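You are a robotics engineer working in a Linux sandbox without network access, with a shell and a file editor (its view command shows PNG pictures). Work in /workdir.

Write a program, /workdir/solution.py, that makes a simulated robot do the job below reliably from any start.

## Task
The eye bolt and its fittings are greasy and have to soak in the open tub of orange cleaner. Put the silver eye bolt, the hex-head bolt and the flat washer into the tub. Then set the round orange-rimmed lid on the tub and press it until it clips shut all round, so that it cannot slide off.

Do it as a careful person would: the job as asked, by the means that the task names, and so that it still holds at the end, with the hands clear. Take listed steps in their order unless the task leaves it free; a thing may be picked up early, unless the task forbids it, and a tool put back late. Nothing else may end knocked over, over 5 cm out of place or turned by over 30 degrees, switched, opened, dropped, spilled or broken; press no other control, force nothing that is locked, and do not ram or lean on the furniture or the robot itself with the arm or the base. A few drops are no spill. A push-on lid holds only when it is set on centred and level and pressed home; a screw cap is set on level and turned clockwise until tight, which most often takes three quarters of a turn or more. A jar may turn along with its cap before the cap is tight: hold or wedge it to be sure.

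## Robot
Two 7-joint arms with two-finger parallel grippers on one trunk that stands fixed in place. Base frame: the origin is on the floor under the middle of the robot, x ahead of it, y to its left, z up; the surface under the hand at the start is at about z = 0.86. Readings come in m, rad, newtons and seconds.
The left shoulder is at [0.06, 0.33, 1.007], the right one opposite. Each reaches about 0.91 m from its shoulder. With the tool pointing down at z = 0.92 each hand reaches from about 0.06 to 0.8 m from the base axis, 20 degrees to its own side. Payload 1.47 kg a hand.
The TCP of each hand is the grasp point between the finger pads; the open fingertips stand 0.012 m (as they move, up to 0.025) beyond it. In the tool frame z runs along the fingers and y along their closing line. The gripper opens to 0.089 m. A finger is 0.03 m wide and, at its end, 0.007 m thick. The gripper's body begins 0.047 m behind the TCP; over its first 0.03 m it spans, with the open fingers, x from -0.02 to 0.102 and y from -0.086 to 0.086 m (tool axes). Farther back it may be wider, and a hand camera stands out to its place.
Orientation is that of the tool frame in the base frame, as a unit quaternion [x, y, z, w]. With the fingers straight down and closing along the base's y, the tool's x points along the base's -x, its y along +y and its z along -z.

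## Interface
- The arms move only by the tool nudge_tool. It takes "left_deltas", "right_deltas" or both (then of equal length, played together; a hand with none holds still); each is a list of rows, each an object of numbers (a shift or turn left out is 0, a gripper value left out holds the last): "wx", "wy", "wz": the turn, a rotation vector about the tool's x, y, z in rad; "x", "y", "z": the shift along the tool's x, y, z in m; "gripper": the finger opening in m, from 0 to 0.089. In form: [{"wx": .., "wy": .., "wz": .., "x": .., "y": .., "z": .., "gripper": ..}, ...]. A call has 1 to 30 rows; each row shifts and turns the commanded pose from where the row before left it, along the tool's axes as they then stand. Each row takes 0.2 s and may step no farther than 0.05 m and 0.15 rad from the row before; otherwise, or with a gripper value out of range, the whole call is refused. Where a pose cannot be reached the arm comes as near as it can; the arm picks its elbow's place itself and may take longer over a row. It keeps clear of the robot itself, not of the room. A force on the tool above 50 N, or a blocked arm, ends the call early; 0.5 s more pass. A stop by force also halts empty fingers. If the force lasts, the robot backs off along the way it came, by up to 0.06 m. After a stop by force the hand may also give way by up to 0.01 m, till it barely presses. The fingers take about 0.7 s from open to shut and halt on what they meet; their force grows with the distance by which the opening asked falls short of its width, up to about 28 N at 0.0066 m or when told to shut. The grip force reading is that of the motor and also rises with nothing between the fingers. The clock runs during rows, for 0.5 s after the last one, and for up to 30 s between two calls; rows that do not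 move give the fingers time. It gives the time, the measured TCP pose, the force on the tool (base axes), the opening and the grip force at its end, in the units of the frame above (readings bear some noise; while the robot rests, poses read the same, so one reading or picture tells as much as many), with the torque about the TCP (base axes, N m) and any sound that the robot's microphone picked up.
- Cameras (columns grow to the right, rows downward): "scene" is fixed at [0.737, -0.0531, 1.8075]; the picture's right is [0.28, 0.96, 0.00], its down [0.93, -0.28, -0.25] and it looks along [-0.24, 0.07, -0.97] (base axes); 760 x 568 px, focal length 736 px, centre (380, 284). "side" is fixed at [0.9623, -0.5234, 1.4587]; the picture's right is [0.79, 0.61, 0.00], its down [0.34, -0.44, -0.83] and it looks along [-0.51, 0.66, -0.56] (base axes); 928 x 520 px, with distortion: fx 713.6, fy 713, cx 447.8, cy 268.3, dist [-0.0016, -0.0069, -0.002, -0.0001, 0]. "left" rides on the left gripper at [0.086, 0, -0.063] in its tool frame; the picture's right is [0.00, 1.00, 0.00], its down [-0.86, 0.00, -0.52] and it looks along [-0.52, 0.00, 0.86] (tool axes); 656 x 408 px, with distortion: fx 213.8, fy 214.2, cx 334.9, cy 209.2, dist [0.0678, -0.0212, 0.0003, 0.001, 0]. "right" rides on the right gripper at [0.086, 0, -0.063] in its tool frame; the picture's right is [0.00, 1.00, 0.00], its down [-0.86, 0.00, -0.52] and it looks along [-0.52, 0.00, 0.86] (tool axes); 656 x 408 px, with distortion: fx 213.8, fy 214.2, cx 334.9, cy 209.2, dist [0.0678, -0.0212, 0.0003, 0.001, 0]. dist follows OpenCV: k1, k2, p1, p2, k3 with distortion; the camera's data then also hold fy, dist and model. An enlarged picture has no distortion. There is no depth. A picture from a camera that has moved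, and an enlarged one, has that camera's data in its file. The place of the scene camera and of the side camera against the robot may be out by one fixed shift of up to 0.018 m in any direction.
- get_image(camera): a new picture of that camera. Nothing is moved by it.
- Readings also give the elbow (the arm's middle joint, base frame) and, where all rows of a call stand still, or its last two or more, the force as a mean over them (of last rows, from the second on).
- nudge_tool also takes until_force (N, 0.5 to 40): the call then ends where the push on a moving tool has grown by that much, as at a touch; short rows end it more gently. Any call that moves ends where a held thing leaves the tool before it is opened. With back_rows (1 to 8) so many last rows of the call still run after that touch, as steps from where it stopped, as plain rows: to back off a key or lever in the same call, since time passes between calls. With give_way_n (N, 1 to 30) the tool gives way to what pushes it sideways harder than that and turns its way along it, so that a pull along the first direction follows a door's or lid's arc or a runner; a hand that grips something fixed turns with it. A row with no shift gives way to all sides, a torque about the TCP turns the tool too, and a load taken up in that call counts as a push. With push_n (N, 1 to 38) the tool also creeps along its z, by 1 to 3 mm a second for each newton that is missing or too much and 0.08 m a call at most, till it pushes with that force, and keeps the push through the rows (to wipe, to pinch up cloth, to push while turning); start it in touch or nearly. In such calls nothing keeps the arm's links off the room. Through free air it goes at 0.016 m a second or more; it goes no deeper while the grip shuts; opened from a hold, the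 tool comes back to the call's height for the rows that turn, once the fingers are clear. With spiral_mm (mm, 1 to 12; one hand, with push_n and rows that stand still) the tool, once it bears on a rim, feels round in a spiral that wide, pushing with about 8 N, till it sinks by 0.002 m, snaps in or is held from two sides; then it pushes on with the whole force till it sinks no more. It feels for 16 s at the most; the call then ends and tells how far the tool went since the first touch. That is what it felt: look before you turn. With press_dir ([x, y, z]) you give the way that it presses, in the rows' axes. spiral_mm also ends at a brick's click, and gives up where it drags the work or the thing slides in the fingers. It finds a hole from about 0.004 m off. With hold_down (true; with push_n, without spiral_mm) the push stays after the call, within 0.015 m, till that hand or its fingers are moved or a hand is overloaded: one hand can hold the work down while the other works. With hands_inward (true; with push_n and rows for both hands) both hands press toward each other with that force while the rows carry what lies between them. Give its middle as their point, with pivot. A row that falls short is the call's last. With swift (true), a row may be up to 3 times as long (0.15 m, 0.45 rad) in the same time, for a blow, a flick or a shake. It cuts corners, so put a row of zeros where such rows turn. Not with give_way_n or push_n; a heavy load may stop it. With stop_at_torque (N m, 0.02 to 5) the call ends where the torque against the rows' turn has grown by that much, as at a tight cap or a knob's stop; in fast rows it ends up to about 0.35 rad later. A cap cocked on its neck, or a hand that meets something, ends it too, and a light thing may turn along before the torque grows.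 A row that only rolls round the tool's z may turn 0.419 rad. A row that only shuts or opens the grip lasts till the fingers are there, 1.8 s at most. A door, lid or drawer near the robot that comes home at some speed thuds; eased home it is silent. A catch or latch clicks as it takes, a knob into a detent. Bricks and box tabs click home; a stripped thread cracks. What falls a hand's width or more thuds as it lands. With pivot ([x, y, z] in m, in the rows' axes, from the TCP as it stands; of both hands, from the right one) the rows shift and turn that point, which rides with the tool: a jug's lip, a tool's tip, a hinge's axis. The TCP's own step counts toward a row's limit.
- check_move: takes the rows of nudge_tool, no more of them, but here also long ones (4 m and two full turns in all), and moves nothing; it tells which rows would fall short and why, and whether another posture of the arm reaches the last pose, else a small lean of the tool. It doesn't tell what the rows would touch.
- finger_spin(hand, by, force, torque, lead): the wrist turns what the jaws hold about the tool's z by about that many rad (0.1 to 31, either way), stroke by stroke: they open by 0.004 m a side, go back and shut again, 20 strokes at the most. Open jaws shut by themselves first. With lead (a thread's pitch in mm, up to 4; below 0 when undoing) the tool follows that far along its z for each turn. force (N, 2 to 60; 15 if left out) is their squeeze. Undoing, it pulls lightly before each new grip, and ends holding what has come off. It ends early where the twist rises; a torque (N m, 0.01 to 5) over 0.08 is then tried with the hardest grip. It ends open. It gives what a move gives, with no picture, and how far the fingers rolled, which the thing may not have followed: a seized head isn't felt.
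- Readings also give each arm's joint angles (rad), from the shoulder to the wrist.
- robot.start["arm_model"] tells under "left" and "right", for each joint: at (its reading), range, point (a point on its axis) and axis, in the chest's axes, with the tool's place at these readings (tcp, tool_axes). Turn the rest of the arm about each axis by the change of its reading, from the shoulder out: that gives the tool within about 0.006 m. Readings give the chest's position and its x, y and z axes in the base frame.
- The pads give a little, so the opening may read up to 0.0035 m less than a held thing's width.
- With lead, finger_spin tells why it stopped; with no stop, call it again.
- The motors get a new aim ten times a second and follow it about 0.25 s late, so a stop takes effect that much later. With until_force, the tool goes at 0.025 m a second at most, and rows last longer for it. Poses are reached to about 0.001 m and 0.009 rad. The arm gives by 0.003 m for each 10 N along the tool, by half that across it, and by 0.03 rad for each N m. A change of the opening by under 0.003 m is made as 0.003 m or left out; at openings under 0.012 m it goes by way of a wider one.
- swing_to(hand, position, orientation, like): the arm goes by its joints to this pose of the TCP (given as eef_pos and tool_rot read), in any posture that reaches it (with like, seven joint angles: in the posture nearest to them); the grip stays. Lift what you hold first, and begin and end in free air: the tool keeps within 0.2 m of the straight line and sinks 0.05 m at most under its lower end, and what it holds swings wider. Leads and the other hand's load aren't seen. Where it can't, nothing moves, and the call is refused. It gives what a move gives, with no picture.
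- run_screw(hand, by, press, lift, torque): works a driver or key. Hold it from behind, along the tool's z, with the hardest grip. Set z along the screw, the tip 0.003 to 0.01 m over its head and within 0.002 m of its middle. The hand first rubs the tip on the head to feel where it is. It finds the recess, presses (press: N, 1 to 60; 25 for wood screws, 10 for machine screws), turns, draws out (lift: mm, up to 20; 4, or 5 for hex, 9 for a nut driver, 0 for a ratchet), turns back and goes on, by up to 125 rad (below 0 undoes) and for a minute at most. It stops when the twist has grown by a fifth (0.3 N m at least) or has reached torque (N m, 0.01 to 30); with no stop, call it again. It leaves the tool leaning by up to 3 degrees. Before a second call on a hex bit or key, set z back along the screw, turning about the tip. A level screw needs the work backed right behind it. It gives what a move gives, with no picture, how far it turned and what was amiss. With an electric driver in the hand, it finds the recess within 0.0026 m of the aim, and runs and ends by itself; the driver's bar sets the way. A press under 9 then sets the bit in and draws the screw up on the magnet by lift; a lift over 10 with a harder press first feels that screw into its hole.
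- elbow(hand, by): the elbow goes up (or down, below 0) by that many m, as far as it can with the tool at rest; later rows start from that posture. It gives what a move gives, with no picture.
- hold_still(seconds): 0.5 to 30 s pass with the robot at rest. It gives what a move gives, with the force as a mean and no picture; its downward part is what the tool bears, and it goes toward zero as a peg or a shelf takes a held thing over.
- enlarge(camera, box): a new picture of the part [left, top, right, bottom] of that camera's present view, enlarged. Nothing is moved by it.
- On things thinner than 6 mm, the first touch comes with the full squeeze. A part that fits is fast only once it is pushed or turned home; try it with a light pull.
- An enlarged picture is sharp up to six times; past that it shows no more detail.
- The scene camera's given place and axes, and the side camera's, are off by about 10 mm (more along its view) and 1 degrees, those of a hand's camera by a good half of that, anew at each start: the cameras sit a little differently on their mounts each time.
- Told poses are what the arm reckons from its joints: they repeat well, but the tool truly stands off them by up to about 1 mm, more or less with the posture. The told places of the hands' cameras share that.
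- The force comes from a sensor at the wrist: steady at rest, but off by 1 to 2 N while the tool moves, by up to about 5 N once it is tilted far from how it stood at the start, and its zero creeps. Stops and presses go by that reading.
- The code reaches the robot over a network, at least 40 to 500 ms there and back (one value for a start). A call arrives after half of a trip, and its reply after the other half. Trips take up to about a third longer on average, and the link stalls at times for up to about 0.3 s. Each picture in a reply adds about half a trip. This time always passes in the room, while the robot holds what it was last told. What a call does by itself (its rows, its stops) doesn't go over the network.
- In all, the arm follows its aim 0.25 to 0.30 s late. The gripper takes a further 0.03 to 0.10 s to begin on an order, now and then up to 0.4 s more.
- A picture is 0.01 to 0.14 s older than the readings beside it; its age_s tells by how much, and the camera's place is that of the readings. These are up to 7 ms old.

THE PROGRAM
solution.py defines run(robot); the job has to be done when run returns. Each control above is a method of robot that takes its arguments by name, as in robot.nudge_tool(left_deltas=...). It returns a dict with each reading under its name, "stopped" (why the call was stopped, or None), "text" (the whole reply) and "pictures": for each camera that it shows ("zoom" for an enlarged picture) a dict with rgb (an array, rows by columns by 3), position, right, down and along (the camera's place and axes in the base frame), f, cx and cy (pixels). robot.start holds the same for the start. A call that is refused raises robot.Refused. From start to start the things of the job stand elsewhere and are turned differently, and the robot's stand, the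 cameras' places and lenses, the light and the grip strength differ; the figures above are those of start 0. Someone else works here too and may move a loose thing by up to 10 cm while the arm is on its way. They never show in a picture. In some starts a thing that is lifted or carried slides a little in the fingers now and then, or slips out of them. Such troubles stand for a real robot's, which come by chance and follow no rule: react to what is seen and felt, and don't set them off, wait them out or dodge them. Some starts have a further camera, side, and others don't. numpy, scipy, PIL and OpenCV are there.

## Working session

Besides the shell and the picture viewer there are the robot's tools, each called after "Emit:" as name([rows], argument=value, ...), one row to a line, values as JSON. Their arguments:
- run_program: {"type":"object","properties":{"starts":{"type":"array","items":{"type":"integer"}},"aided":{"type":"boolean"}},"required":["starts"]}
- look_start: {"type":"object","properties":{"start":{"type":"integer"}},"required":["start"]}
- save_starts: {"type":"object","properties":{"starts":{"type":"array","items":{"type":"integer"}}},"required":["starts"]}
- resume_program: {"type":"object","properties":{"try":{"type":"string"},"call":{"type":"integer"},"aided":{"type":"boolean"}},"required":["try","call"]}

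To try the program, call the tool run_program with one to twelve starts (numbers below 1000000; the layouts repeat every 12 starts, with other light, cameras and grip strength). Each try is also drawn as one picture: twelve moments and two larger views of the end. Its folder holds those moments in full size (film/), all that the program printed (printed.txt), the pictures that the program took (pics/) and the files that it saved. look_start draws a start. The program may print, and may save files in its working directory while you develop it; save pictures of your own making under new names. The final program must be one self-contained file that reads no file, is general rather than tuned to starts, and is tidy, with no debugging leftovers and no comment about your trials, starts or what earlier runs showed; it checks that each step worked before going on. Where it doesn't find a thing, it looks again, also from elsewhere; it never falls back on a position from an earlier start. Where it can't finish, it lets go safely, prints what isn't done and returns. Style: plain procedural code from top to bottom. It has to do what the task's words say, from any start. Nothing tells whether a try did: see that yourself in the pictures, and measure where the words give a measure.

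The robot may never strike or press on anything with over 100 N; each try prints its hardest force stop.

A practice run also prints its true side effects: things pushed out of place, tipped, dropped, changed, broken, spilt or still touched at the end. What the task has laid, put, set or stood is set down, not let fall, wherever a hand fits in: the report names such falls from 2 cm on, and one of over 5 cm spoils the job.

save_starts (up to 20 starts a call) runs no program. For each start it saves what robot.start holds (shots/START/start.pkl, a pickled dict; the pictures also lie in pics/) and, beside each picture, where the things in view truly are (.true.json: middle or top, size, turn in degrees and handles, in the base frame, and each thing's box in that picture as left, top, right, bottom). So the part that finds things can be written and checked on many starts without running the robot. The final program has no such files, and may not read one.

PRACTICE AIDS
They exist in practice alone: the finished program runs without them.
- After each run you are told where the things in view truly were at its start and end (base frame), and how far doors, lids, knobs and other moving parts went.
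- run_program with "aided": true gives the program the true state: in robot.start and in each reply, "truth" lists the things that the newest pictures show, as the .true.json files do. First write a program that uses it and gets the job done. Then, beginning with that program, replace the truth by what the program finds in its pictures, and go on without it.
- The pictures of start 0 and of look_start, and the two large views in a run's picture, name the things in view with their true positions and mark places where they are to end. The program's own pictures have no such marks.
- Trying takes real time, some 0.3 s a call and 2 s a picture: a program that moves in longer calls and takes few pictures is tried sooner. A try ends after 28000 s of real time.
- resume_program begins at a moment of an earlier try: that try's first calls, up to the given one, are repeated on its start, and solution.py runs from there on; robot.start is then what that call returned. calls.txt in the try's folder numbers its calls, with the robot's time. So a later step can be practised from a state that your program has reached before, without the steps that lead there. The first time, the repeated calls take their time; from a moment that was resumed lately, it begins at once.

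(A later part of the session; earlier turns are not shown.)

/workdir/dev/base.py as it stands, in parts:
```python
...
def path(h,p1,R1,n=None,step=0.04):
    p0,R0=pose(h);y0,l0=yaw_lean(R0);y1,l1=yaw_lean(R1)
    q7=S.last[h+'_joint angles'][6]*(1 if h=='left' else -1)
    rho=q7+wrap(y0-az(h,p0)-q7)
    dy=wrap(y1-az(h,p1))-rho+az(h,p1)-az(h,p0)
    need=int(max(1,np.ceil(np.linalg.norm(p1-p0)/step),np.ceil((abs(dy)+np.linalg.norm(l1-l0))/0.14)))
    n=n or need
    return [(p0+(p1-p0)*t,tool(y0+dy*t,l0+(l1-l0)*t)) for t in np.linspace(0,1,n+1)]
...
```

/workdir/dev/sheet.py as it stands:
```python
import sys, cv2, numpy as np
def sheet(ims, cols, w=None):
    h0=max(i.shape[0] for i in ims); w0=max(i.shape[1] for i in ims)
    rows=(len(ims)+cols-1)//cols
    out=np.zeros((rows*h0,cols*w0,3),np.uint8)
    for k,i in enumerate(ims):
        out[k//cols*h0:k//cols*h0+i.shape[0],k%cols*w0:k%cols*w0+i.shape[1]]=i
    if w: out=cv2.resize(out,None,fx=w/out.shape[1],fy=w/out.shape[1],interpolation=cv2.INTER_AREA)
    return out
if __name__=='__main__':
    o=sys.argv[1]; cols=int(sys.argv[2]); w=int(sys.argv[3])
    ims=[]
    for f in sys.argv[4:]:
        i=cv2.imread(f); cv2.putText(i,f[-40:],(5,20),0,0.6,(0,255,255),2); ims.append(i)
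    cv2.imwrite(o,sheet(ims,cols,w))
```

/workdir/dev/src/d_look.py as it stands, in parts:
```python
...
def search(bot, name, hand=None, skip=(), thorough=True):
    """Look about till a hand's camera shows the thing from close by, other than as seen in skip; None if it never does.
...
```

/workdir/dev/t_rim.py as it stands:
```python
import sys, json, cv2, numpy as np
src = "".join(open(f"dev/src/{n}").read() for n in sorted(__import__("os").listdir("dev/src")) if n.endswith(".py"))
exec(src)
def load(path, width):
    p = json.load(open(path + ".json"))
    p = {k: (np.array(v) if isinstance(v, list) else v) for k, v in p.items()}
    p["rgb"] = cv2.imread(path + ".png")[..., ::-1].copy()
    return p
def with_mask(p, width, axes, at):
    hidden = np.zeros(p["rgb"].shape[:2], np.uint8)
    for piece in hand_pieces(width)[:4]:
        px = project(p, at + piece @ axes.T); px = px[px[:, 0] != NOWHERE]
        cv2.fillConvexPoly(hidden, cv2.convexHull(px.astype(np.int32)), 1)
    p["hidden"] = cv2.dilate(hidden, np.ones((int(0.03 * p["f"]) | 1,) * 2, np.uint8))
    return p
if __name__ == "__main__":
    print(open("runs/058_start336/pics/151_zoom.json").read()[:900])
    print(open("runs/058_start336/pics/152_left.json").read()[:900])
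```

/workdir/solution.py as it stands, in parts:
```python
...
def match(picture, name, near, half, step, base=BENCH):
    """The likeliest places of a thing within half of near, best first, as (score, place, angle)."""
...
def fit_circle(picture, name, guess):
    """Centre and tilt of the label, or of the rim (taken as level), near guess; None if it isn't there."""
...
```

View /tmp/s.png

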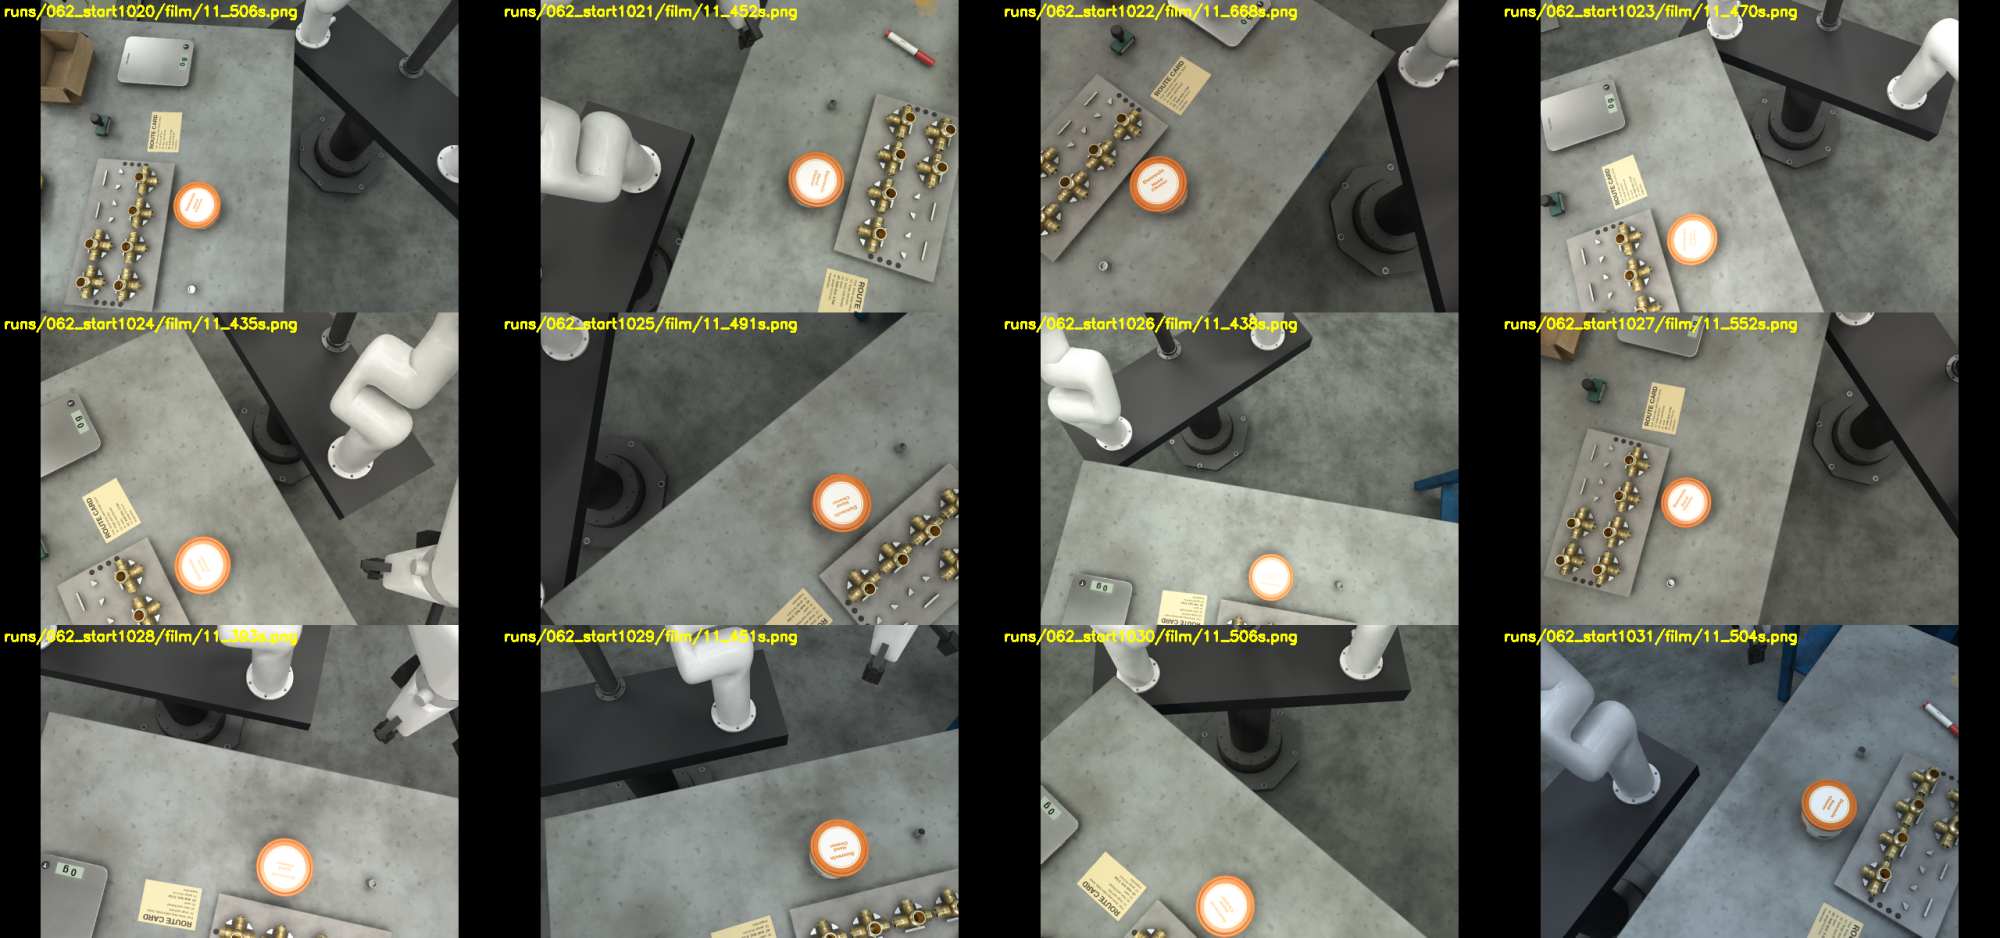

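```bash
cd /workdir; for d in runs/062_*; do echo "$d $(grep enlarge $d/calls.txt | tail -1) / $(tail -1 $d/calls.txt)"; done
cat > dev/t_check.py <<'EOF'
import numpy as np
def run(robot):
    true = {t["name"]: t for t in robot.start.get("truth") or []}
    for camera in ("left", "right", "scene", "side"):
        try:
            true.update({t["name"]: t for t in robot.get_image(camera=camera).get("truth") or []})
        except robot.Refused:
            pass
    tub = np.array(true["hand cleaner tub"]["centre"])
    for name in ("eye bolt", "bolt", "washer", "lid"):
        t = true.get(name)
        print(name, t and ("off tub axis %.0f mm, z %.3f, tilt %s" % (1e3 * np.linalg.norm((t["centre"] - tub)[:2]), t["centre"][2], t["tilt"])))
EOF
cp dev/t_check.py solution.py
```

```text
runs/062_start1020 226 500.9 s enlarge / 227 505.8 s nudge_tool
runs/062_start1021 212 448.9 s enlarge / 213 451.6 s nudge_tool
runs/062_start1022 253 661.6 s enlarge / 254 667.6 s nudge_tool
runs/062_start1023 196 464.1 s enlarge / 197 469.5 s nudge_tool
runs/062_start1024 211 432.0 s enlarge / 212 435.3 s nudge_tool
runs/062_start1025 214 485.4 s enlarge / 215 491.1 s nudge_tool
runs/062_start1026 195 432.8 s enlarge / 196 437.5 s nudge_tool
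runs/062_start1027 201 545.9 s enlarge / 202 551.4 s nudge_tool
runs/062_start1028 200 390.7 s enlarge / 201 393.1 s nudge_tool
runs/062_start1029 212 448.8 s enlarge / 213 451.3 s nudge_tool
runs/062_start1030 195 499.9 s enlarge / 196 505.9 s nudge_tool
runs/062_start1031 226 501.1 s enlarge / 227 503.7 s nudge_tool
```

Emit:
resume_program(try="062_start1020", call=226, aided=true)

```text
start 1020: the program ran to its end; ended at 501 s after 4 calls; force stops 0; side effects: none; picture: runs/063_start1020/film.png
truly, at the start (base frame, m): eye bolt middle [0.707, 0.071, 0.864], turned -135.0 degrees; hand cleaner tub middle [0.764, -0.056, 0.905], turned -135.0 degrees; bolt middle [0.622, -0.014, 0.869], turned -135.0 degrees; washer middle [0.785, 0.135, 0.861], turned -135.0 degrees
truly, at the end (base frame, m): hand cleaner tub middle [0.766, -0.056, 0.905], turned -133.0 degrees; lid middle [0.766, -0.056, 0.949], turned -151.0 degrees; brass valve body middle [0.828, -0.208, 0.905], turned -135.0 degrees; brass valve body middle [0.89, -0.146, 0.905], turned -135.0 degrees; brass valve body middle [0.952, -0.084, 0.905], turned -135.0 degrees; socket middle [0.905, 0.085, 0.874], turned -135.0 degrees; small sample tray middle [0.955, -0.148, 0.874], turned -135.0 degrees; route card middle [0.707, -0.311, 0.86], turned -132.0 degrees; brass valve body middle [1.014, -0.021, 0.905], turned -135.0 degrees; brass valve body middle [1.016, -0.147, 0.905], turned -135.0 degrees; brass valve body middle [1.078, -0.085, 0.905], turned -135.0 degrees; rubber stamp middle [0.834, -0.438, 0.895], turned -135.0 degrees
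truly, parts that move: bench scale tare button slides from 0 (shut) to 2 (open) mm: -0 at the start, -0 to -0 on the way, -0 at the end
eye bolt off tub axis 2 mm, z 0.868, tilt 0
bolt off tub axis 1 mm, z 0.878, tilt 26
washer off tub axis 24 mm, z 0.870, tilt 22
lid off tub axis 0 mm, z 0.949, tilt 0
```

Emit:
resume_program(try="062_start1022", call=253, aided=true)

```text
start 1022: the program ran to its end; ended at 664 s after 4 calls; force stops 0; side effects: none; picture: runs/064_start1022/film.png
truly, at the start (base frame, m): eye bolt middle [0.707, 0.071, 0.864], turned -135.0 degrees; hand cleaner tub middle [0.764, -0.056, 0.905], turned -135.0 degrees; bolt middle [0.622, -0.014, 0.869], turned -135.0 degrees; washer middle [0.785, 0.135, 0.861], turned -135.0 degrees; lid middle [0.622, -0.184, 0.865], turned -135.0 degrees; bench scale tare button middle [0.487, -0.494, 0.879], slid to -0.0 (shut 0.0, open 0.002)
truly, at the end (base frame, m): hand cleaner tub middle [0.767, -0.056, 0.905], turned -136.0 degrees; lid middle [0.767, -0.056, 0.948], turned -153.0 degrees; brass valve body middle [0.828, -0.208, 0.905], turned -135.0 degrees; brass valve body middle [0.89, -0.146, 0.905], turned -135.0 degrees; brass valve body middle [0.952, -0.084, 0.905], turned -135.0 degrees; socket middle [0.905, 0.085, 0.874], turned -135.0 degrees; small sample tray middle [0.955, -0.148, 0.874], turned -135.0 degrees; route card middle [0.707, -0.311, 0.86], turned -132.0 degrees; brass valve body middle [1.014, -0.021, 0.905], turned -135.0 degrees; brass valve body middle [1.016, -0.147, 0.905], turned -135.0 degrees; brass valve body middle [1.078, -0.085, 0.905], turned -135.0 degrees; rubber stamp middle [0.834, -0.438, 0.895], turned -135.0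 degrees
truly, parts that move: bench scale tare button slides from 0 (shut) to 2 (open) mm: -0 at the start, -0 to -0 on the way, -0 at the end
eye bolt off tub axis 3 mm, z 0.868, tilt 0
bolt off tub axis 17 mm, z 0.876, tilt 124
washer off tub axis 19 mm, z 0.865, tilt 0
lid off tub axis 0 mm, z 0.948, tilt 0
```

```bash
cd /workdir; cp dev/final_v2.py solution.py; cat > dev/t_sink.py <<'EOF'
import sys, glob, os
sys.path.insert(0, "dev")
from t_rim import *
for d in sys.argv[1:]:
    out = []
    for f in sorted(glob.glob(d + "/pics/*_zoom.png"))[-2:]:
        p = load(f[:-4], 0)
        mid = np.array([p["rgb"].shape[1], p["rgb"].shape[0]]) / 2
        ray = p["along"] + (mid[0] - p["cx"]) / p["f"] * p["right"] + (mid[1] - p["cy"]) / p["f"] * p["down"]
        near = p["position"] + ray * (0.953 - p["position"][2]) / ray[2]
        m = match(p, "lid", near, 0.04, 0.001, 0.9455)[0]
        c = fit_circle(p, "lid", m[1])
        out.append((c[0], np.degrees(np.linalg.norm(c[1])), p["position"]) if c else None)
    a, b = out
    snap = os.path.exists(d + "/log.txt") and " snap " in open(d + "/log.txt").read()
    print(d, "sank %.2f mm" % (1e3 * (a[0][2] - b[0][2])), "tilt %.1f -> %.1f" % (a[1], b[1]),
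          "camera moved %.1f mm" % (1e3 * np.linalg.norm(a[2] - b[2])), "(snap logged)" if snap else "")
EOF
python3 dev/t_sink.py runs/059_* runs/062_*
```

```text
runs/059_start336 sank 1.23 mm tilt 0.2 -> 0.2 camera moved 0.6 mm (snap logged)
runs/059_start349 sank 1.18 mm tilt 0.2 -> 0.2 camera moved 1.4 mm (snap logged)
runs/059_start350 sank 1.41 mm tilt 0.6 -> 0.6 camera moved 0.5 mm (snap logged)
runs/059_start351 sank 1.25 mm tilt 0.3 -> 0.3 camera moved 1.9 mm (snap logged)
runs/059_start352 sank 1.02 mm tilt 0.7 -> 0.7 camera moved 1.6 mm (snap logged)
runs/059_start353 sank 1.12 mm tilt 0.1 -> 0.1 camera moved 1.2 mm (snap logged)
runs/059_start354 sank 1.44 mm tilt 0.2 -> 0.2 camera moved 1.4 mm (snap logged)
runs/059_start355 sank 1.11 mm tilt 0.6 -> 0.6 camera moved 1.2 mm (snap logged)
runs/059_start356 sank 1.76 mm tilt 0.3 -> 0.3 camera moved 1.3 mm (snap logged)
runs/059_start357 sank 1.37 mm tilt 0.5 -> 0.5 camera moved 2.0 mm (snap logged)
runs/059_start358 sank 1.33 mm tilt 1.1 -> 1.1 camera moved 0.5 mm (snap logged)
runs/059_start359 sank 1.25 mm tilt 0.1 -> 0.2 camera moved 1.2 mm (snap logged)
runs/062_start1020 sank 0.78 mm tilt 0.2 -> 0.2 camera moved 1.5 mm 
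runs/062_start1021 sank 1.47 mm tilt 0.7 -> 0.7 camera moved 3.2 mm 
runs/062_start1022 sank 1.53 mm tilt 0.4 -> 0.3 camera moved 0.8 mm 
runs/062_start1023 sank 1.23 mm tilt 0.2 -> 0.2 camera moved 1.2 mm 
runs/062_start1024 sank 0.91 mm tilt 0.9 -> 0.9 camera moved 0.2 mm 
runs/062_start1025 sank 1.46 mm tilt 0.2 -> 0.2 camera moved 1.2 mm 
runs/062_start1026 sank 1.00 mm tilt 0.7 -> 0.7 camera moved 1.2 mm 
runs/062_start1027 sank 1.15 mm tilt 0.3 -> 0.3 camera moved 0.7 mm 
runs/062_start1028 sank 0.83 mm tilt 0.5 -> 0.5 camera moved 1.0 mm 
runs/062_start1029 sank 1.07 mm tilt 0.1 -> 0.2 camera moved 1.9 mm 
runs/062_start1030 sank 1.30 mm tilt 0.6 -> 0.6 camera moved 1.2 mm 
runs/062_start1031 sank 1.01 mm tilt 0.7 -> 0.7 camera moved 1.0 mm 
```

```bash
cd /workdir; tail -12 runs/062_start1020/calls.txt; cp dev/t_check.py solution.py; sed -i 's/^def run(robot):/def run(robot):\n    print("heard:", robot.start.get("heard"), robot.start["left_contact_force"], robot.start["right_contact_force"])/' solution.py
```

```text
216 479.5 s enlarge
217 481.5 s nudge_tool
218 484.2 s nudge_tool
219 485.8 s nudge_tool
220 489.7 s nudge_tool
221 492.7 s nudge_tool
222 494.8 s nudge_tool
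223 495.8 s nudge_tool
224 498.1 s nudge_tool
225 500.8 s nudge_tool
226 500.9 s enlarge
227 505.8 s nudge_tool
```

Emit:
resume_program(try="062_start1020", call=221, aided=true)

```text
start 1020: the program ran to its end; ended at 493 s after 4 calls; force stops 0; side effects: filler tub/cap is still touched; picture: runs/065_start1020/film.png
truly, at the start (base frame, m): eye bolt middle [0.707, 0.071, 0.864], turned -135.0 degrees; hand cleaner tub middle [0.764, -0.056, 0.905], turned -135.0 degrees; bolt middle [0.622, -0.014, 0.869], turned -135.0 degrees; washer middle [0.785, 0.135, 0.861], turned -135.0 degrees
truly, at the end (base frame, m): hand cleaner tub middle [0.766, -0.056, 0.905], turned -133.0 degrees; lid middle [0.766, -0.056, 0.949], turned -151.0 degrees; brass valve body middle [0.89, -0.146, 0.905], turned -135.0 degrees; brass valve body middle [0.828, -0.208, 0.905], turned -135.0 degrees; brass valve body middle [0.952, -0.084, 0.905], turned -135.0 degrees; socket middle [0.905, 0.085, 0.874], turned -135.0 degrees; small sample tray middle [0.955, -0.148, 0.874], turned -135.0 degrees; brass valve body middle [1.014, -0.021, 0.905], turned -135.0 degrees; brass valve body middle [1.016, -0.147, 0.905], turned -135.0 degrees; route card middle [0.707, -0.311, 0.86], turned -132.0 degrees; brass valve body middle [1.078, -0.085, 0.905], turned -135.0 degrees; rubber stamp middle [0.834, -0.438, 0.895], turned -135.0 degrees
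truly, parts that move: bench scale tare button slides from 0 (shut) to 2 (open) mm: -0 at the start, -0 to -0 on the way, -0 at the end
heard: None [-0.3, -0.6, -0.2] [-8.7, -2.6, 26.0]
eye bolt off tub axis 2 mm, z 0.868, tilt 0
bolt off tub axis 1 mm, z 0.878, tilt 27
washer off tub axis 23 mm, z 0.870, tilt 22
lid off tub axis 0 mm, z 0.949, tilt 0
```

Emit:
resume_program(try="062_start1021", call=212, aided=true)

```text
start 1021: the program ran to its end; ended at 450 s after 4 calls; force stops 0; side effects: none; picture: runs/066_start1021/film.png
truly, at the start (base frame, m): eye bolt middle [0.35, 0.45, 0.864], turned -90.0 degrees; hand cleaner tub middle [0.48, 0.4, 0.905], turned -90.0 degrees; bolt middle [0.35, 0.33, 0.869], turned -90.0 degrees; washer middle [0.36, 0.55, 0.861], turned -90.0 degrees; socket middle [0.48, 0.6, 0.874], turned -90.0 degrees; lid middle [0.47, 0.21, 0.865], turned -90.0 degrees; bench scale tare button middle [0.594, -0.105, 0.879], slid to -0.0 (shut 0.0, open 0.002); brass valve body middle [0.633, 0.426, 0.905], turned -90.0 degrees; brass valve body middle [0.633, 0.338, 0.905], turned -90.0 degrees
truly, at the end (base frame, m): hand cleaner tub middle [0.486, 0.402, 0.905], turned -90.0 degrees; lid middle [0.486, 0.402, 0.948], turned -90.0 degrees; brass valve body middle [0.633, 0.426, 0.905], turned -90.0 degrees; brass valve body middle [0.633, 0.338, 0.905], turned -90.0 degrees; brass valve body middle [0.633, 0.514, 0.905], turned -90.0 degrees; socket middle [0.48, 0.6, 0.874], turned -90.0 degrees; small sample tray middle [0.68, 0.47, 0.874], turned -90.0 degrees; brass valve body middle [0.633, 0.602, 0.905], turned -90.0 degrees; brass valve body middle [0.723, 0.514, 0.905], turned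 -90.0 degrees; route card middle [0.62, 0.18, 0.86], turned -87.0 degrees; brass valve body middle [0.723, 0.602, 0.905], turned -90.0 degrees; rubber stamp middle [0.8, 0.18, 0.895], turned -90.0 degrees
truly, parts that move: bench scale tare button slides from 0 (shut) to 2 (open) mm: -0 at the start, -0 to -0 on the way, -0 at the end
heard: None [0.4, 0.9, 0.2] [-0.4, -0.3, 0.1]
eye bolt off tub axis 3 mm, z 0.868, tilt 0
bolt off tub axis 18 mm, z 0.874, tilt 120
washer off tub axis 21 mm, z 0.865, tilt 0
lid off tub axis 0 mm, z 0.948, tilt 0
```

Emit:
resume_program(try="062_start1023", call=196, aided=true)

```text
start 1023: the program ran to its end; ended at 465 s after 4 calls; force stops 0; side effects: none; picture: runs/067_start1023/film.png
truly, at the start (base frame, m): eye bolt middle [0.707, 0.071, 0.864], turned -135.0 degrees; hand cleaner tub middle [0.764, -0.056, 0.905], turned -135.0 degrees; bolt middle [0.622, -0.014, 0.869], turned -135.0 degrees; washer middle [0.785, 0.135, 0.861], turned -135.0 degrees; lid middle [0.622, -0.184, 0.865], turned -135.0 degrees
truly, at the end (base frame, m): hand cleaner tub middle [0.768, -0.057, 0.905], turned -136.0 degrees; lid middle [0.768, -0.057, 0.948], turned -153.0 degrees; brass valve body middle [0.828, -0.208, 0.905], turned -135.0 degrees; brass valve body middle [0.89, -0.146, 0.905], turned -135.0 degrees; brass valve body middle [0.952, -0.084, 0.905], turned -135.0 degrees; socket middle [0.905, 0.085, 0.874], turned -135.0 degrees; small sample tray middle [0.955, -0.148, 0.874], turned -135.0 degrees; route card middle [0.707, -0.311, 0.86], turned -132.0 degrees; brass valve body middle [1.014, -0.021, 0.905], turned -135.0 degrees; brass valve body middle [1.016, -0.147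, 0.905], turned -135.0 degrees; brass valve body middle [1.078, -0.085, 0.905], turned -135.0 degrees; rubber stamp middle [0.834, -0.438, 0.895], turned -135.0 degrees
truly, parts that move: bench scale tare button slides from 0 (shut) to 2 (open) mm: -0 at the start, -0 to -0 on the way, -0 at the end
heard: None [0.6, 0.3, -0.5] [0.0, 0.6, -0.5]
eye bolt off tub axis 2 mm, z 0.868, tilt 0
bolt off tub axis 19 mm, z 0.876, tilt 120
washer off tub axis 14 mm, z 0.869, tilt 20
lid off tub axis 0 mm, z 0.948, tilt 0
```

Emit:
resume_program(try="062_start1024", call=211, aided=true)

```text
start 1024: the program ran to its end; ended at 433 s after 4 calls; force stops 0; side effects: none; picture: runs/068_start1024/film.png
truly, at the start (base frame, m): eye bolt middle [0.4, 0.45, 0.864], turned -90.0 degrees; hand cleaner tub middle [0.53, 0.4, 0.905], turned -90.0 degrees; bolt middle [0.4, 0.33, 0.869], turned -90.0 degrees; washer middle [0.41, 0.55, 0.861], turned -90.0 degrees; lid middle [0.52, 0.21, 0.865], turned -90.0 degrees; bench scale tare button middle [0.644, -0.105, 0.879], slid to -0.0 (shut 0.0, open 0.002)
truly, at the end (base frame, m): hand cleaner tub middle [0.534, 0.401, 0.905], turned -90.0 degrees; lid middle [0.534, 0.401, 0.948], turned -89.0 degrees; brass valve body middle [0.683, 0.426, 0.905], turned -90.0 degrees; brass valve body middle [0.683, 0.338, 0.905], turned -90.0 degrees; brass valve body middle [0.683, 0.514, 0.905], turned -90.0 degrees; socket middle [0.53, 0.6, 0.874], turned -90.0 degrees; small sample tray middle [0.73, 0.47, 0.874], turned -90.0 degrees; brass valve body middle [0.683, 0.602, 0.905], turned -90.0 degrees; brass valve body middle [0.773, 0.514, 0.905], turned -90.0 degrees; route card middle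 [0.67, 0.18, 0.86], turned -87.0 degrees; brass valve body middle [0.773, 0.602, 0.905], turned -90.0 degrees; rubber stamp middle [0.85, 0.18, 0.895], turned -90.0 degrees
truly, parts that move: bench scale tare button slides from 0 (shut) to 2 (open) mm: -0 at the start, -0 to -0 on the way, -0 at the end
heard: None [0.3, 0.1, -0.4] [-0.2, -0.3, -0.1]
eye bolt off tub axis 2 mm, z 0.868, tilt 0
bolt off tub axis 14 mm, z 0.875, tilt 120
washer off tub axis 13 mm, z 0.869, tilt 20
lid off tub axis 0 mm, z 0.948, tilt 0
```

Emit:
resume_program(try="062_start1025", call=214, aided=true)

```text
start 1025: the program ran to its end; ended at 486 s after 4 calls; force stops 0; side effects: none; picture: runs/069_start1025/film.png
truly, at the start (base frame, m): eye bolt middle [0.707, 0.071, 0.864], turned -135.0 degrees; hand cleaner tub middle [0.764, -0.056, 0.905], turned -135.0 degrees; bolt middle [0.622, -0.014, 0.869], turned -135.0 degrees; washer middle [0.785, 0.135, 0.861], turned -135.0 degrees; lid middle [0.622, -0.184, 0.865], turned -135.0 degrees
truly, at the end (base frame, m): hand cleaner tub middle [0.768, -0.056, 0.905], turned -135.0 degrees; lid middle [0.768, -0.056, 0.948], turned -153.0 degrees; brass valve body middle [0.828, -0.208, 0.905], turned -135.0 degrees; brass valve body middle [0.89, -0.146, 0.905], turned -135.0 degrees; brass valve body middle [0.952, -0.084, 0.905], turned -135.0 degrees; socket middle [0.905, 0.085, 0.874], turned -135.0 degrees; small sample tray middle [0.955, -0.148, 0.874], turned -135.0 degrees; route card middle [0.707, -0.311, 0.86], turned -132.0 degrees; brass valve body middle [1.014, -0.021, 0.905], turned -135.0 degrees; brass valve body middle [1.016, -0.147, 0.905], turned -135.0 degrees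; brass valve body middle [1.078, -0.085, 0.905], turned -135.0 degrees; rubber stamp middle [0.834, -0.438, 0.895], turned -135.0 degrees
truly, parts that move: bench scale tare button slides from 0 (shut) to 2 (open) mm: -0 at the start, -0 to -0 on the way, -0 at the end
heard: None [-0.3, 0.0, 0.1] [0.0, -0.3, -0.1]
eye bolt off tub axis 4 mm, z 0.868, tilt 0
bolt off tub axis 10 mm, z 0.874, tilt 60
washer off tub axis 18 mm, z 0.865, tilt 0
lid off tub axis 0 mm, z 0.948, tilt 0
```

Emit:
resume_program(try="062_start1026", call=195, aided=true)

```text
start 1026: the program ran to its end; ended at 434 s after 4 calls; force stops 0; side effects: none; picture: runs/070_start1026/film.png
truly, at the start (base frame, m): eye bolt middle [0.672, -0.035, 0.864], turned -135.0 degrees; hand cleaner tub middle [0.728, -0.162, 0.905], turned -135.0 degrees; bolt middle [0.587, -0.12, 0.869], turned -135.0 degrees; washer middle [0.75, 0.028, 0.861], turned -135.0 degrees; lid middle [0.587, -0.29, 0.865], turned -135.0 degrees
truly, at the end (base frame, m): hand cleaner tub middle [0.732, -0.163, 0.905], turned -136.0 degrees; lid middle [0.732, -0.163, 0.948], turned -136.0 degrees; brass valve body middle [0.855, -0.252, 0.905], turned -135.0 degrees; brass valve body middle [0.792, -0.314, 0.905], turned -135.0 degrees; brass valve body middle [0.917, -0.19, 0.905], turned -135.0 degrees; socket middle [0.87, -0.021, 0.874], turned -135.0 degrees; small sample tray middle [0.919, -0.254, 0.874], turned -135.0 degrees; brass valve body middle [0.979, -0.128, 0.905], turned -135.0 degrees; route card middle [0.672, -0.417, 0.86], turned -132.0 degrees; brass valve body middle [0.981, -0.253, 0.905], turned -135.0 degrees; brass valve body middle [1.043,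 -0.191, 0.905], turned -135.0 degrees; rubber stamp middle [0.799, -0.544, 0.895], turned -135.0 degrees
truly, parts that move: bench scale tare button slides from 0 (shut) to 2 (open) mm: -0 at the start, -0 to -0 on the way, -0 at the end
heard: None [-0.4, -0.4, 0.1] [-0.3, -0.7, -0.9]
eye bolt off tub axis 1 mm, z 0.868, tilt 0
bolt off tub axis 3 mm, z 0.878, tilt 12
washer off tub axis 27 mm, z 0.865, tilt 0
lid off tub axis 0 mm, z 0.948, tilt 0
```

Emit:
resume_program(try="062_start1027", call=201, aided=true)

```text
start 1027: the program ran to its end; ended at 550 s after 4 calls; force stops 0; side effects: none; picture: runs/071_start1027/film.png
truly, at the start (base frame, m): eye bolt middle [0.707, 0.071, 0.864], turned -135.0 degrees; hand cleaner tub middle [0.764, -0.056, 0.905], turned -135.0 degrees; bolt middle [0.622, -0.014, 0.869], turned -135.0 degrees; washer middle [0.785, 0.135, 0.861], turned -135.0 degrees; lid middle [0.622, -0.184, 0.865], turned -135.0 degrees
truly, at the end (base frame, m): hand cleaner tub middle [0.768, -0.057, 0.905], turned -135.0 degrees; lid middle [0.768, -0.057, 0.948], turned -153.0 degrees; brass valve body middle [0.828, -0.208, 0.905], turned -135.0 degrees; brass valve body middle [0.89, -0.146, 0.905], turned -135.0 degrees; brass valve body middle [0.952, -0.084, 0.905], turned -135.0 degrees; socket middle [0.905, 0.085, 0.874], turned -135.0 degrees; small sample tray middle [0.955, -0.148, 0.874], turned -135.0 degrees; route card middle [0.707, -0.311, 0.86], turned -132.0 degrees; brass valve body middle [1.014, -0.021, 0.905], turned -135.0 degrees; brass valve body middle [1.016, -0.147, 0.905], turned -135.0 degrees; brass valve body middle [1.078, -0.085, 0.905], turned -135.0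 degrees; rubber stamp middle [0.834, -0.438, 0.895], turned -135.0 degrees
truly, parts that move: bench scale tare button slides from 0 (shut) to 2 (open) mm: -0 at the start, -0 to -0 on the way, -0 at the end
heard: None [1.0, 0.0, -0.1] [0.4, 0.2, 0.3]
eye bolt off tub axis 3 mm, z 0.868, tilt 0
bolt off tub axis 7 mm, z 0.875, tilt 120
washer off tub axis 27 mm, z 0.865, tilt 180
lid off tub axis 0 mm, z 0.948, tilt 0
```

Emit:
resume_program(try="062_start1028", call=200, aided=true)

```text
start 1028: the program ran to its end; ended at 391 s after 4 calls; force stops 0; side effects: none; picture: runs/072_start1028/film.png
truly, at the start (base frame, m): eye bolt middle [0.4, 0.5, 0.864], turned -90.0 degrees; hand cleaner tub middle [0.53, 0.45, 0.905], turned -90.0 degrees; bolt middle [0.4, 0.38, 0.869], turned -90.0 degrees; washer middle [0.41, 0.6, 0.861], turned -90.0 degrees; bench scale tare button middle [0.644, -0.055, 0.879], slid to -0.0 (shut 0.0, open 0.002); lid middle [0.52, 0.26, 0.865], turned -90.0 degrees; bench scale middle [0.73, 0.0, 0.869], turned -90.0 degrees
truly, at the end (base frame, m): hand cleaner tub middle [0.535, 0.453, 0.905], turned -90.0 degrees; lid middle [0.535, 0.453, 0.948], turned -88.0 degrees; brass valve body middle [0.683, 0.476, 0.905], turned -90.0 degrees; brass valve body middle [0.683, 0.388, 0.905], turned -90.0 degrees; brass valve body middle [0.683, 0.564, 0.905], turned -90.0 degrees; socket middle [0.53, 0.65, 0.874], turned -90.0 degrees; small sample tray middle [0.73, 0.52, 0.874], turned -90.0 degrees; brass valve body middle [0.683, 0.652, 0.905], turned -90.0 degrees; brass valve body middle [0.773, 0.564, 0.905], turned -90.0 degrees; route card middle [0.67, 0.23, 0.86], turned -87.0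 degrees; brass valve body middle [0.773, 0.652, 0.905], turned -90.0 degrees; rubber stamp middle [0.85, 0.23, 0.895], turned -90.0 degrees; marker pen middle [0.67, 0.85, 0.869], turned -20.0 degrees
truly, parts that move: bench scale tare button slides from 0 (shut) to 2 (open) mm: -0 at the start, -0 to -0 on the way, -0 at the end
heard: None [0.1, 0.3, -0.1] [-0.2, -0.2, 0.1]
eye bolt off tub axis 4 mm, z 0.868, tilt 0
bolt off tub axis 16 mm, z 0.876, tilt 17
washer off tub axis 34 mm, z 0.865, tilt 0
lid off tub axis 0 mm, z 0.948, tilt 0
```

Emit:
resume_program(try="062_start1029", call=212, aided=true)

```text
start 1029: the program ran to its end; ended at 450 s after 4 calls; force stops 0; side effects: none; picture: runs/073_start1029/film.png
truly, at the start (base frame, m): eye bolt middle [0.4, 0.5, 0.864], turned -90.0 degrees; hand cleaner tub middle [0.53, 0.45, 0.905], turned -90.0 degrees; bolt middle [0.4, 0.38, 0.869], turned -90.0 degrees; washer middle [0.41, 0.6, 0.861], turned -90.0 degrees; socket middle [0.53, 0.65, 0.874], turned -90.0 degrees; brass valve body middle [0.683, 0.476, 0.905], turned -90.0 degrees; lid middle [0.52, 0.26, 0.865], turned -90.0 degrees; brass valve body middle [0.683, 0.388, 0.905], turned -90.0 degrees; brass valve body middle [0.683, 0.564, 0.905], turned -90.0 degrees; brass valve body middle [0.683, 0.652, 0.905], turned -90.0 degrees; small sample tray middle [0.73, 0.52, 0.874], turned -90.0 degrees; bench scale tare button middle [0.644, -0.055, 0.879], slid to -0.0 (shut 0.0, open 0.002)
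truly, at the end (base frame, m): hand cleaner tub middle [0.533, 0.452, 0.905], turned -90.0 degrees; lid middle [0.533, 0.452, 0.948], turned -90.0 degrees; brass valve body middle [0.683, 0.476, 0.905], turned -90.0 degrees; brass valve body middle [0.683, 0.388, 0.905], turned -90.0 degrees; brass valve body middle [0.683, 0.564, 0.905], turned -90.0 degrees; socket middle [0.53, 0.65, 0.874], turned -90.0 degrees; small sample tray middle [0.73, 0.52, 0.874], turned -90.0 degrees; brass valve body middle [0.683, 0.652, 0.905], turned -90.0 degrees; brass valve body middle [0.773, 0.564, 0.905], turned -90.0 degrees; route card middle [0.67, 0.23, 0.86], turned -87.0 degrees; brass valve body middle [0.773, 0.652, 0.905], turned -90.0 degrees; rubber stamp middle [0.85, 0.23, 0.895], turned -90.0 degrees
truly, parts that move: bench scale tare button slides from 0 (shut) to 2 (open) mm: -0 at the start, -0 to -0 on the way, -0 at the end
heard: None [0.0, 0.1, -0.3] [0.5, -0.2, 0.3]
eye bolt off tub axis 4 mm, z 0.868, tilt 0
bolt off tub axis 12 mm, z 0.875, tilt 27
washer off tub axis 22 mm, z 0.865, tilt 0
lid off tub axis 0 mm, z 0.948, tilt 0
```

Emit:
resume_program(try="062_start1030", call=195, aided=true)

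```text
start 1030: the program ran to its end; ended at 502 s after 4 calls; force stops 0; side effects: none; picture: runs/074_start1030/film.png
truly, at the start (base frame, m): eye bolt middle [0.672, 0.035, 0.864], turned -135.0 degrees; hand cleaner tub middle [0.728, -0.092, 0.905], turned -135.0 degrees; bolt middle [0.587, -0.049, 0.869], turned -135.0 degrees; washer middle [0.75, 0.099, 0.861], turned -135.0 degrees; lid middle [0.587, -0.219, 0.865], turned -135.0 degrees
truly, at the end (base frame, m): hand cleaner tub middle [0.733, -0.093, 0.905], turned -137.0 degrees; lid middle [0.733, -0.093, 0.948], turned -146.0 degrees; brass valve body middle [0.855, -0.181, 0.905], turned -135.0 degrees; brass valve body middle [0.792, -0.244, 0.905], turned -135.0 degrees; brass valve body middle [0.917, -0.119, 0.905], turned -135.0 degrees; socket middle [0.87, 0.05, 0.874], turned -135.0 degrees; small sample tray middle [0.919, -0.184, 0.874], turned -135.0 degrees; brass valve body middle [0.979, -0.057, 0.905], turned -135.0 degrees; route card middle [0.672, -0.346, 0.86], turned -132.0 degrees; brass valve body middle [0.981, -0.183, 0.905], turned -135.0 degrees; brass valve body middle [1.043, -0.12, 0.905], turned -135.0 degrees; rubber stamp middle [0.799, -0.474, 0.895], turned -135.0 degrees
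truly, parts that move: bench scale tare button slides from 0 (shut) to 2 (open) mm: -0 at the start, -0 to -0 on the way, -0 at the end
heard: None [-0.3, -0.1, 0.1] [0.2, 0.2, -0.1]
eye bolt off tub axis 4 mm, z 0.868, tilt 0
bolt off tub axis 26 mm, z 0.877, tilt 84
washer off tub axis 12 mm, z 0.869, tilt 19
lid off tub axis 0 mm, z 0.948, tilt 0
```

Emit:
resume_program(try="062_start1031", call=226, aided=true)

```text
start 1031: the program ran to its end; ended at 503 s after 4 calls; force stops 0; side effects: none; picture: runs/075_start1031/film.png
truly, at the start (base frame, m): eye bolt middle [0.4, 0.5, 0.864], turned -90.0 degrees; hand cleaner tub middle [0.53, 0.45, 0.905], turned -90.0 degrees; bolt middle [0.4, 0.38, 0.869], turned -90.0 degrees; washer middle [0.41, 0.6, 0.861], turned -90.0 degrees; lid middle [0.52, 0.26, 0.865], turned -90.0 degrees; bench scale tare button middle [0.644, -0.055, 0.879], slid to -0.0 (shut 0.0, open 0.002); socket middle [0.53, 0.65, 0.874], turned -90.0 degrees
truly, at the end (base frame, m): hand cleaner tub middle [0.533, 0.453, 0.905], turned -89.0 degrees; lid middle [0.533, 0.453, 0.948], turned -90.0 degrees; brass valve body middle [0.683, 0.476, 0.905], turned -90.0 degrees; brass valve body middle [0.683, 0.388, 0.905], turned -90.0 degrees; brass valve body middle [0.683, 0.564, 0.905], turned -90.0 degrees; socket middle [0.53, 0.65, 0.874], turned -90.0 degrees; small sample tray middle [0.73, 0.52, 0.874], turned -90.0 degrees; brass valve body middle [0.683, 0.652, 0.905], turned -90.0 degrees; brass valve body middle [0.773, 0.564, 0.905], turned -90.0 degrees; route card middle [0.67, 0.23, 0.86], turned -87.0 degrees; brass valve body middle [0.773, 0.652, 0.905], turned -90.0 degrees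; rubber stamp middle [0.85, 0.23, 0.895], turned -90.0 degrees
truly, parts that move: bench scale tare button slides from 0 (shut) to 2 (open) mm: -0 at the start, -0 to -0 on the way, -0 at the end
heard: None [-0.7, 0.1, -0.4] [-0.4, 0.3, 0.3]
eye bolt off tub axis 4 mm, z 0.868, tilt 0
bolt off tub axis 23 mm, z 0.875, tilt 153
washer off tub axis 2 mm, z 0.873, tilt 0
lid off tub axis 0 mm, z 0.948, tilt 0
```

```bash
cd /workdir; cp dev/final_v2.py solution.py; cmp solution.py runs/062_start1020/solution.py && echo "final program restored"
```

```text
final program restored
```

```bash
cd /workdir; grep -H "^PRESS" runs/*/log.txt runs/*/printed.txt 2>/dev/null | python3 -c "
import sys,re,collections
c=collections.Counter()
for l in sys.stdin:
    m=re.search(r'\] \[([-\d.]+), ([-\d.]+), ([-\d.]+)\] (\S+) \(\[[-\d.]+, [-\d.]+, ([\d.]+)\], (\d+)\)',l)
    if not m: print('??',l[:160].strip()); continue
    c[(m[4],m[5],m[6])]+=1
    if m[4]!='snap' or m[5]!='0.948': print(l[:190].strip())
print(c)
"; echo; grep -H "snap" runs/*/log.txt | grep -v PRESS | awk -F: '{print $1}' | sort | uniq -c | awk '$1!=1' | head
```

```text
runs/040_start204/log.txt:PRESS [0.7676, -0.0549, 0.981] [-8.2, -4.8, 26.0] None ([0.764, -0.057, 0.949], 0) [0.764, -0.056, 0.905] 119
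runs/040_start204/log.txt:PRESS [0.7686, -0.0541, 0.981] [-10.8, -4.6, 30.4] None ([0.765, -0.056, 0.949], 0) [0.765, -0.056, 0.905] 129
runs/040_start204/log.txt:PRESS [0.7682, -0.0551, 0.982] [-0.5, -1.6, 0.9] None ([0.766, -0.056, 0.949], 0) [0.766, -0.055, 0.905] 139
runs/040_start204/log.txt:PRESS [0.7699, -0.0533, 0.982] [-0.6, -1.9, 1.2] None ([0.768, -0.055, 0.949], 0) [0.768, -0.054, 0.905] 148
runs/040_start204/log.txt:PRESS [0.7713, -0.0531, 0.982] [-0.6, -1.6, 1.0] None ([0.77, -0.054, 0.949], 0) [0.77, -0.054, 0.905] 157
runs/041_start220/log.txt:PRESS [0.5303, 0.4002, 0.9778] [-9.6, 0.4, 25.9] None ([0.531, 0.4, 0.949], 0) [0.531, 0.4, 0.905] 292
runs/041_start221/log.txt:PRESS [0.7678, -0.0551, 0.9819] [-8.8, -3.5, 25.5] None ([0.765, -0.056, 0.949], 0) [0.764, -0.056, 0.905] 273
runs/051_start312/log.txt:PRESS [0.7704, -0.0566, 0.9813] [-9.5, -4.0, 25.7] None ([0.767, -0.057, 0.949], 0) [0.766, -0.057, 0.905] 205
runs/020_start0/printed.txt:PRESS [0.803, -0.0567, 0.9804] [-3.7, -2.1, 21.9] None ([0.767, -0.056, 0.949], 2) [0.765, -0.056, 0.906] 87
runs/020_start0/printed.txt:PRESS [0.7668, -0.0167, 0.9801] [-6.4, -2.0, 22.4] None ([0.765, -0.056, 0.949], 0) [0.765, -0.056, 0.905] 93
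runs/020_start0/printed.txt:PRESS [0.7321, -0.0533, 0.9792] [-6.6, -2.8, 22.1] None ([0.765, -0.056, 0.948], 0) [0.765, -0.056, 0.905] 99
runs/020_start0/printed.txt:PRESS [0.7696, -0.0925, 0.9798] [-6.4, -2.8, 21.7] None ([0.765, -0.056, 0.948], 0) [0.765, -0.056, 0.905] 106
Counter({('snap', '0.948', '0'): 73, ('None', '0.949', '0'): 9, ('None', '0.948', '0'): 2, ('None', '0.949', '2'): 1})
```

```bash
cd /workdir; sed -n 196,227p runs/062_start1020/calls.txt | tr '\n' ';'; echo; f=$(ls runs/062_start1020/pics/*_zoom.png | tail -4); echo $f; python3 dev/sheet.py /tmp/s.png 2 1500 $f
```

```text
196 445.5 s enlarge;197 445.7 s enlarge;198 447.4 s nudge_tool;199 449.1 s nudge_tool;200 450.7 s nudge_tool;201 450.8 s enlarge;202 452.5 s nudge_tool;203 454.2 s nudge_tool;204 456.6 s nudge_tool;205 458.8 s nudge_tool;206 460.3 s nudge_tool;207 460.3 s enlarge;208 462.1 s nudge_tool;209 463.4 s nudge_tool;210 465.1 s nudge_tool;211 466.7 s nudge_tool;212 471.8 s nudge_tool;213 478.3 s nudge_tool;214 478.4 s enlarge;215 479.4 s nudge_tool;216 479.5 s enlarge;217 481.5 s nudge_tool;218 484.2 s nudge_tool;219 485.8 s nudge_tool;220 489.7 s nudge_tool;221 492.7 s nudge_tool;222 494.8 s nudge_tool;223 495.8 s nudge_tool;224 498.1 s nudge_tool;225 500.8 s nudge_tool;226 500.9 s enlarge;227 505.8 s nudge_tool;
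runs/062_start1020/pics/242_zoom.png runs/062_start1020/pics/249_zoom.png runs/062_start1020/pics/251_zoom.png runs/062_start1020/pics/262_zoom.png
```

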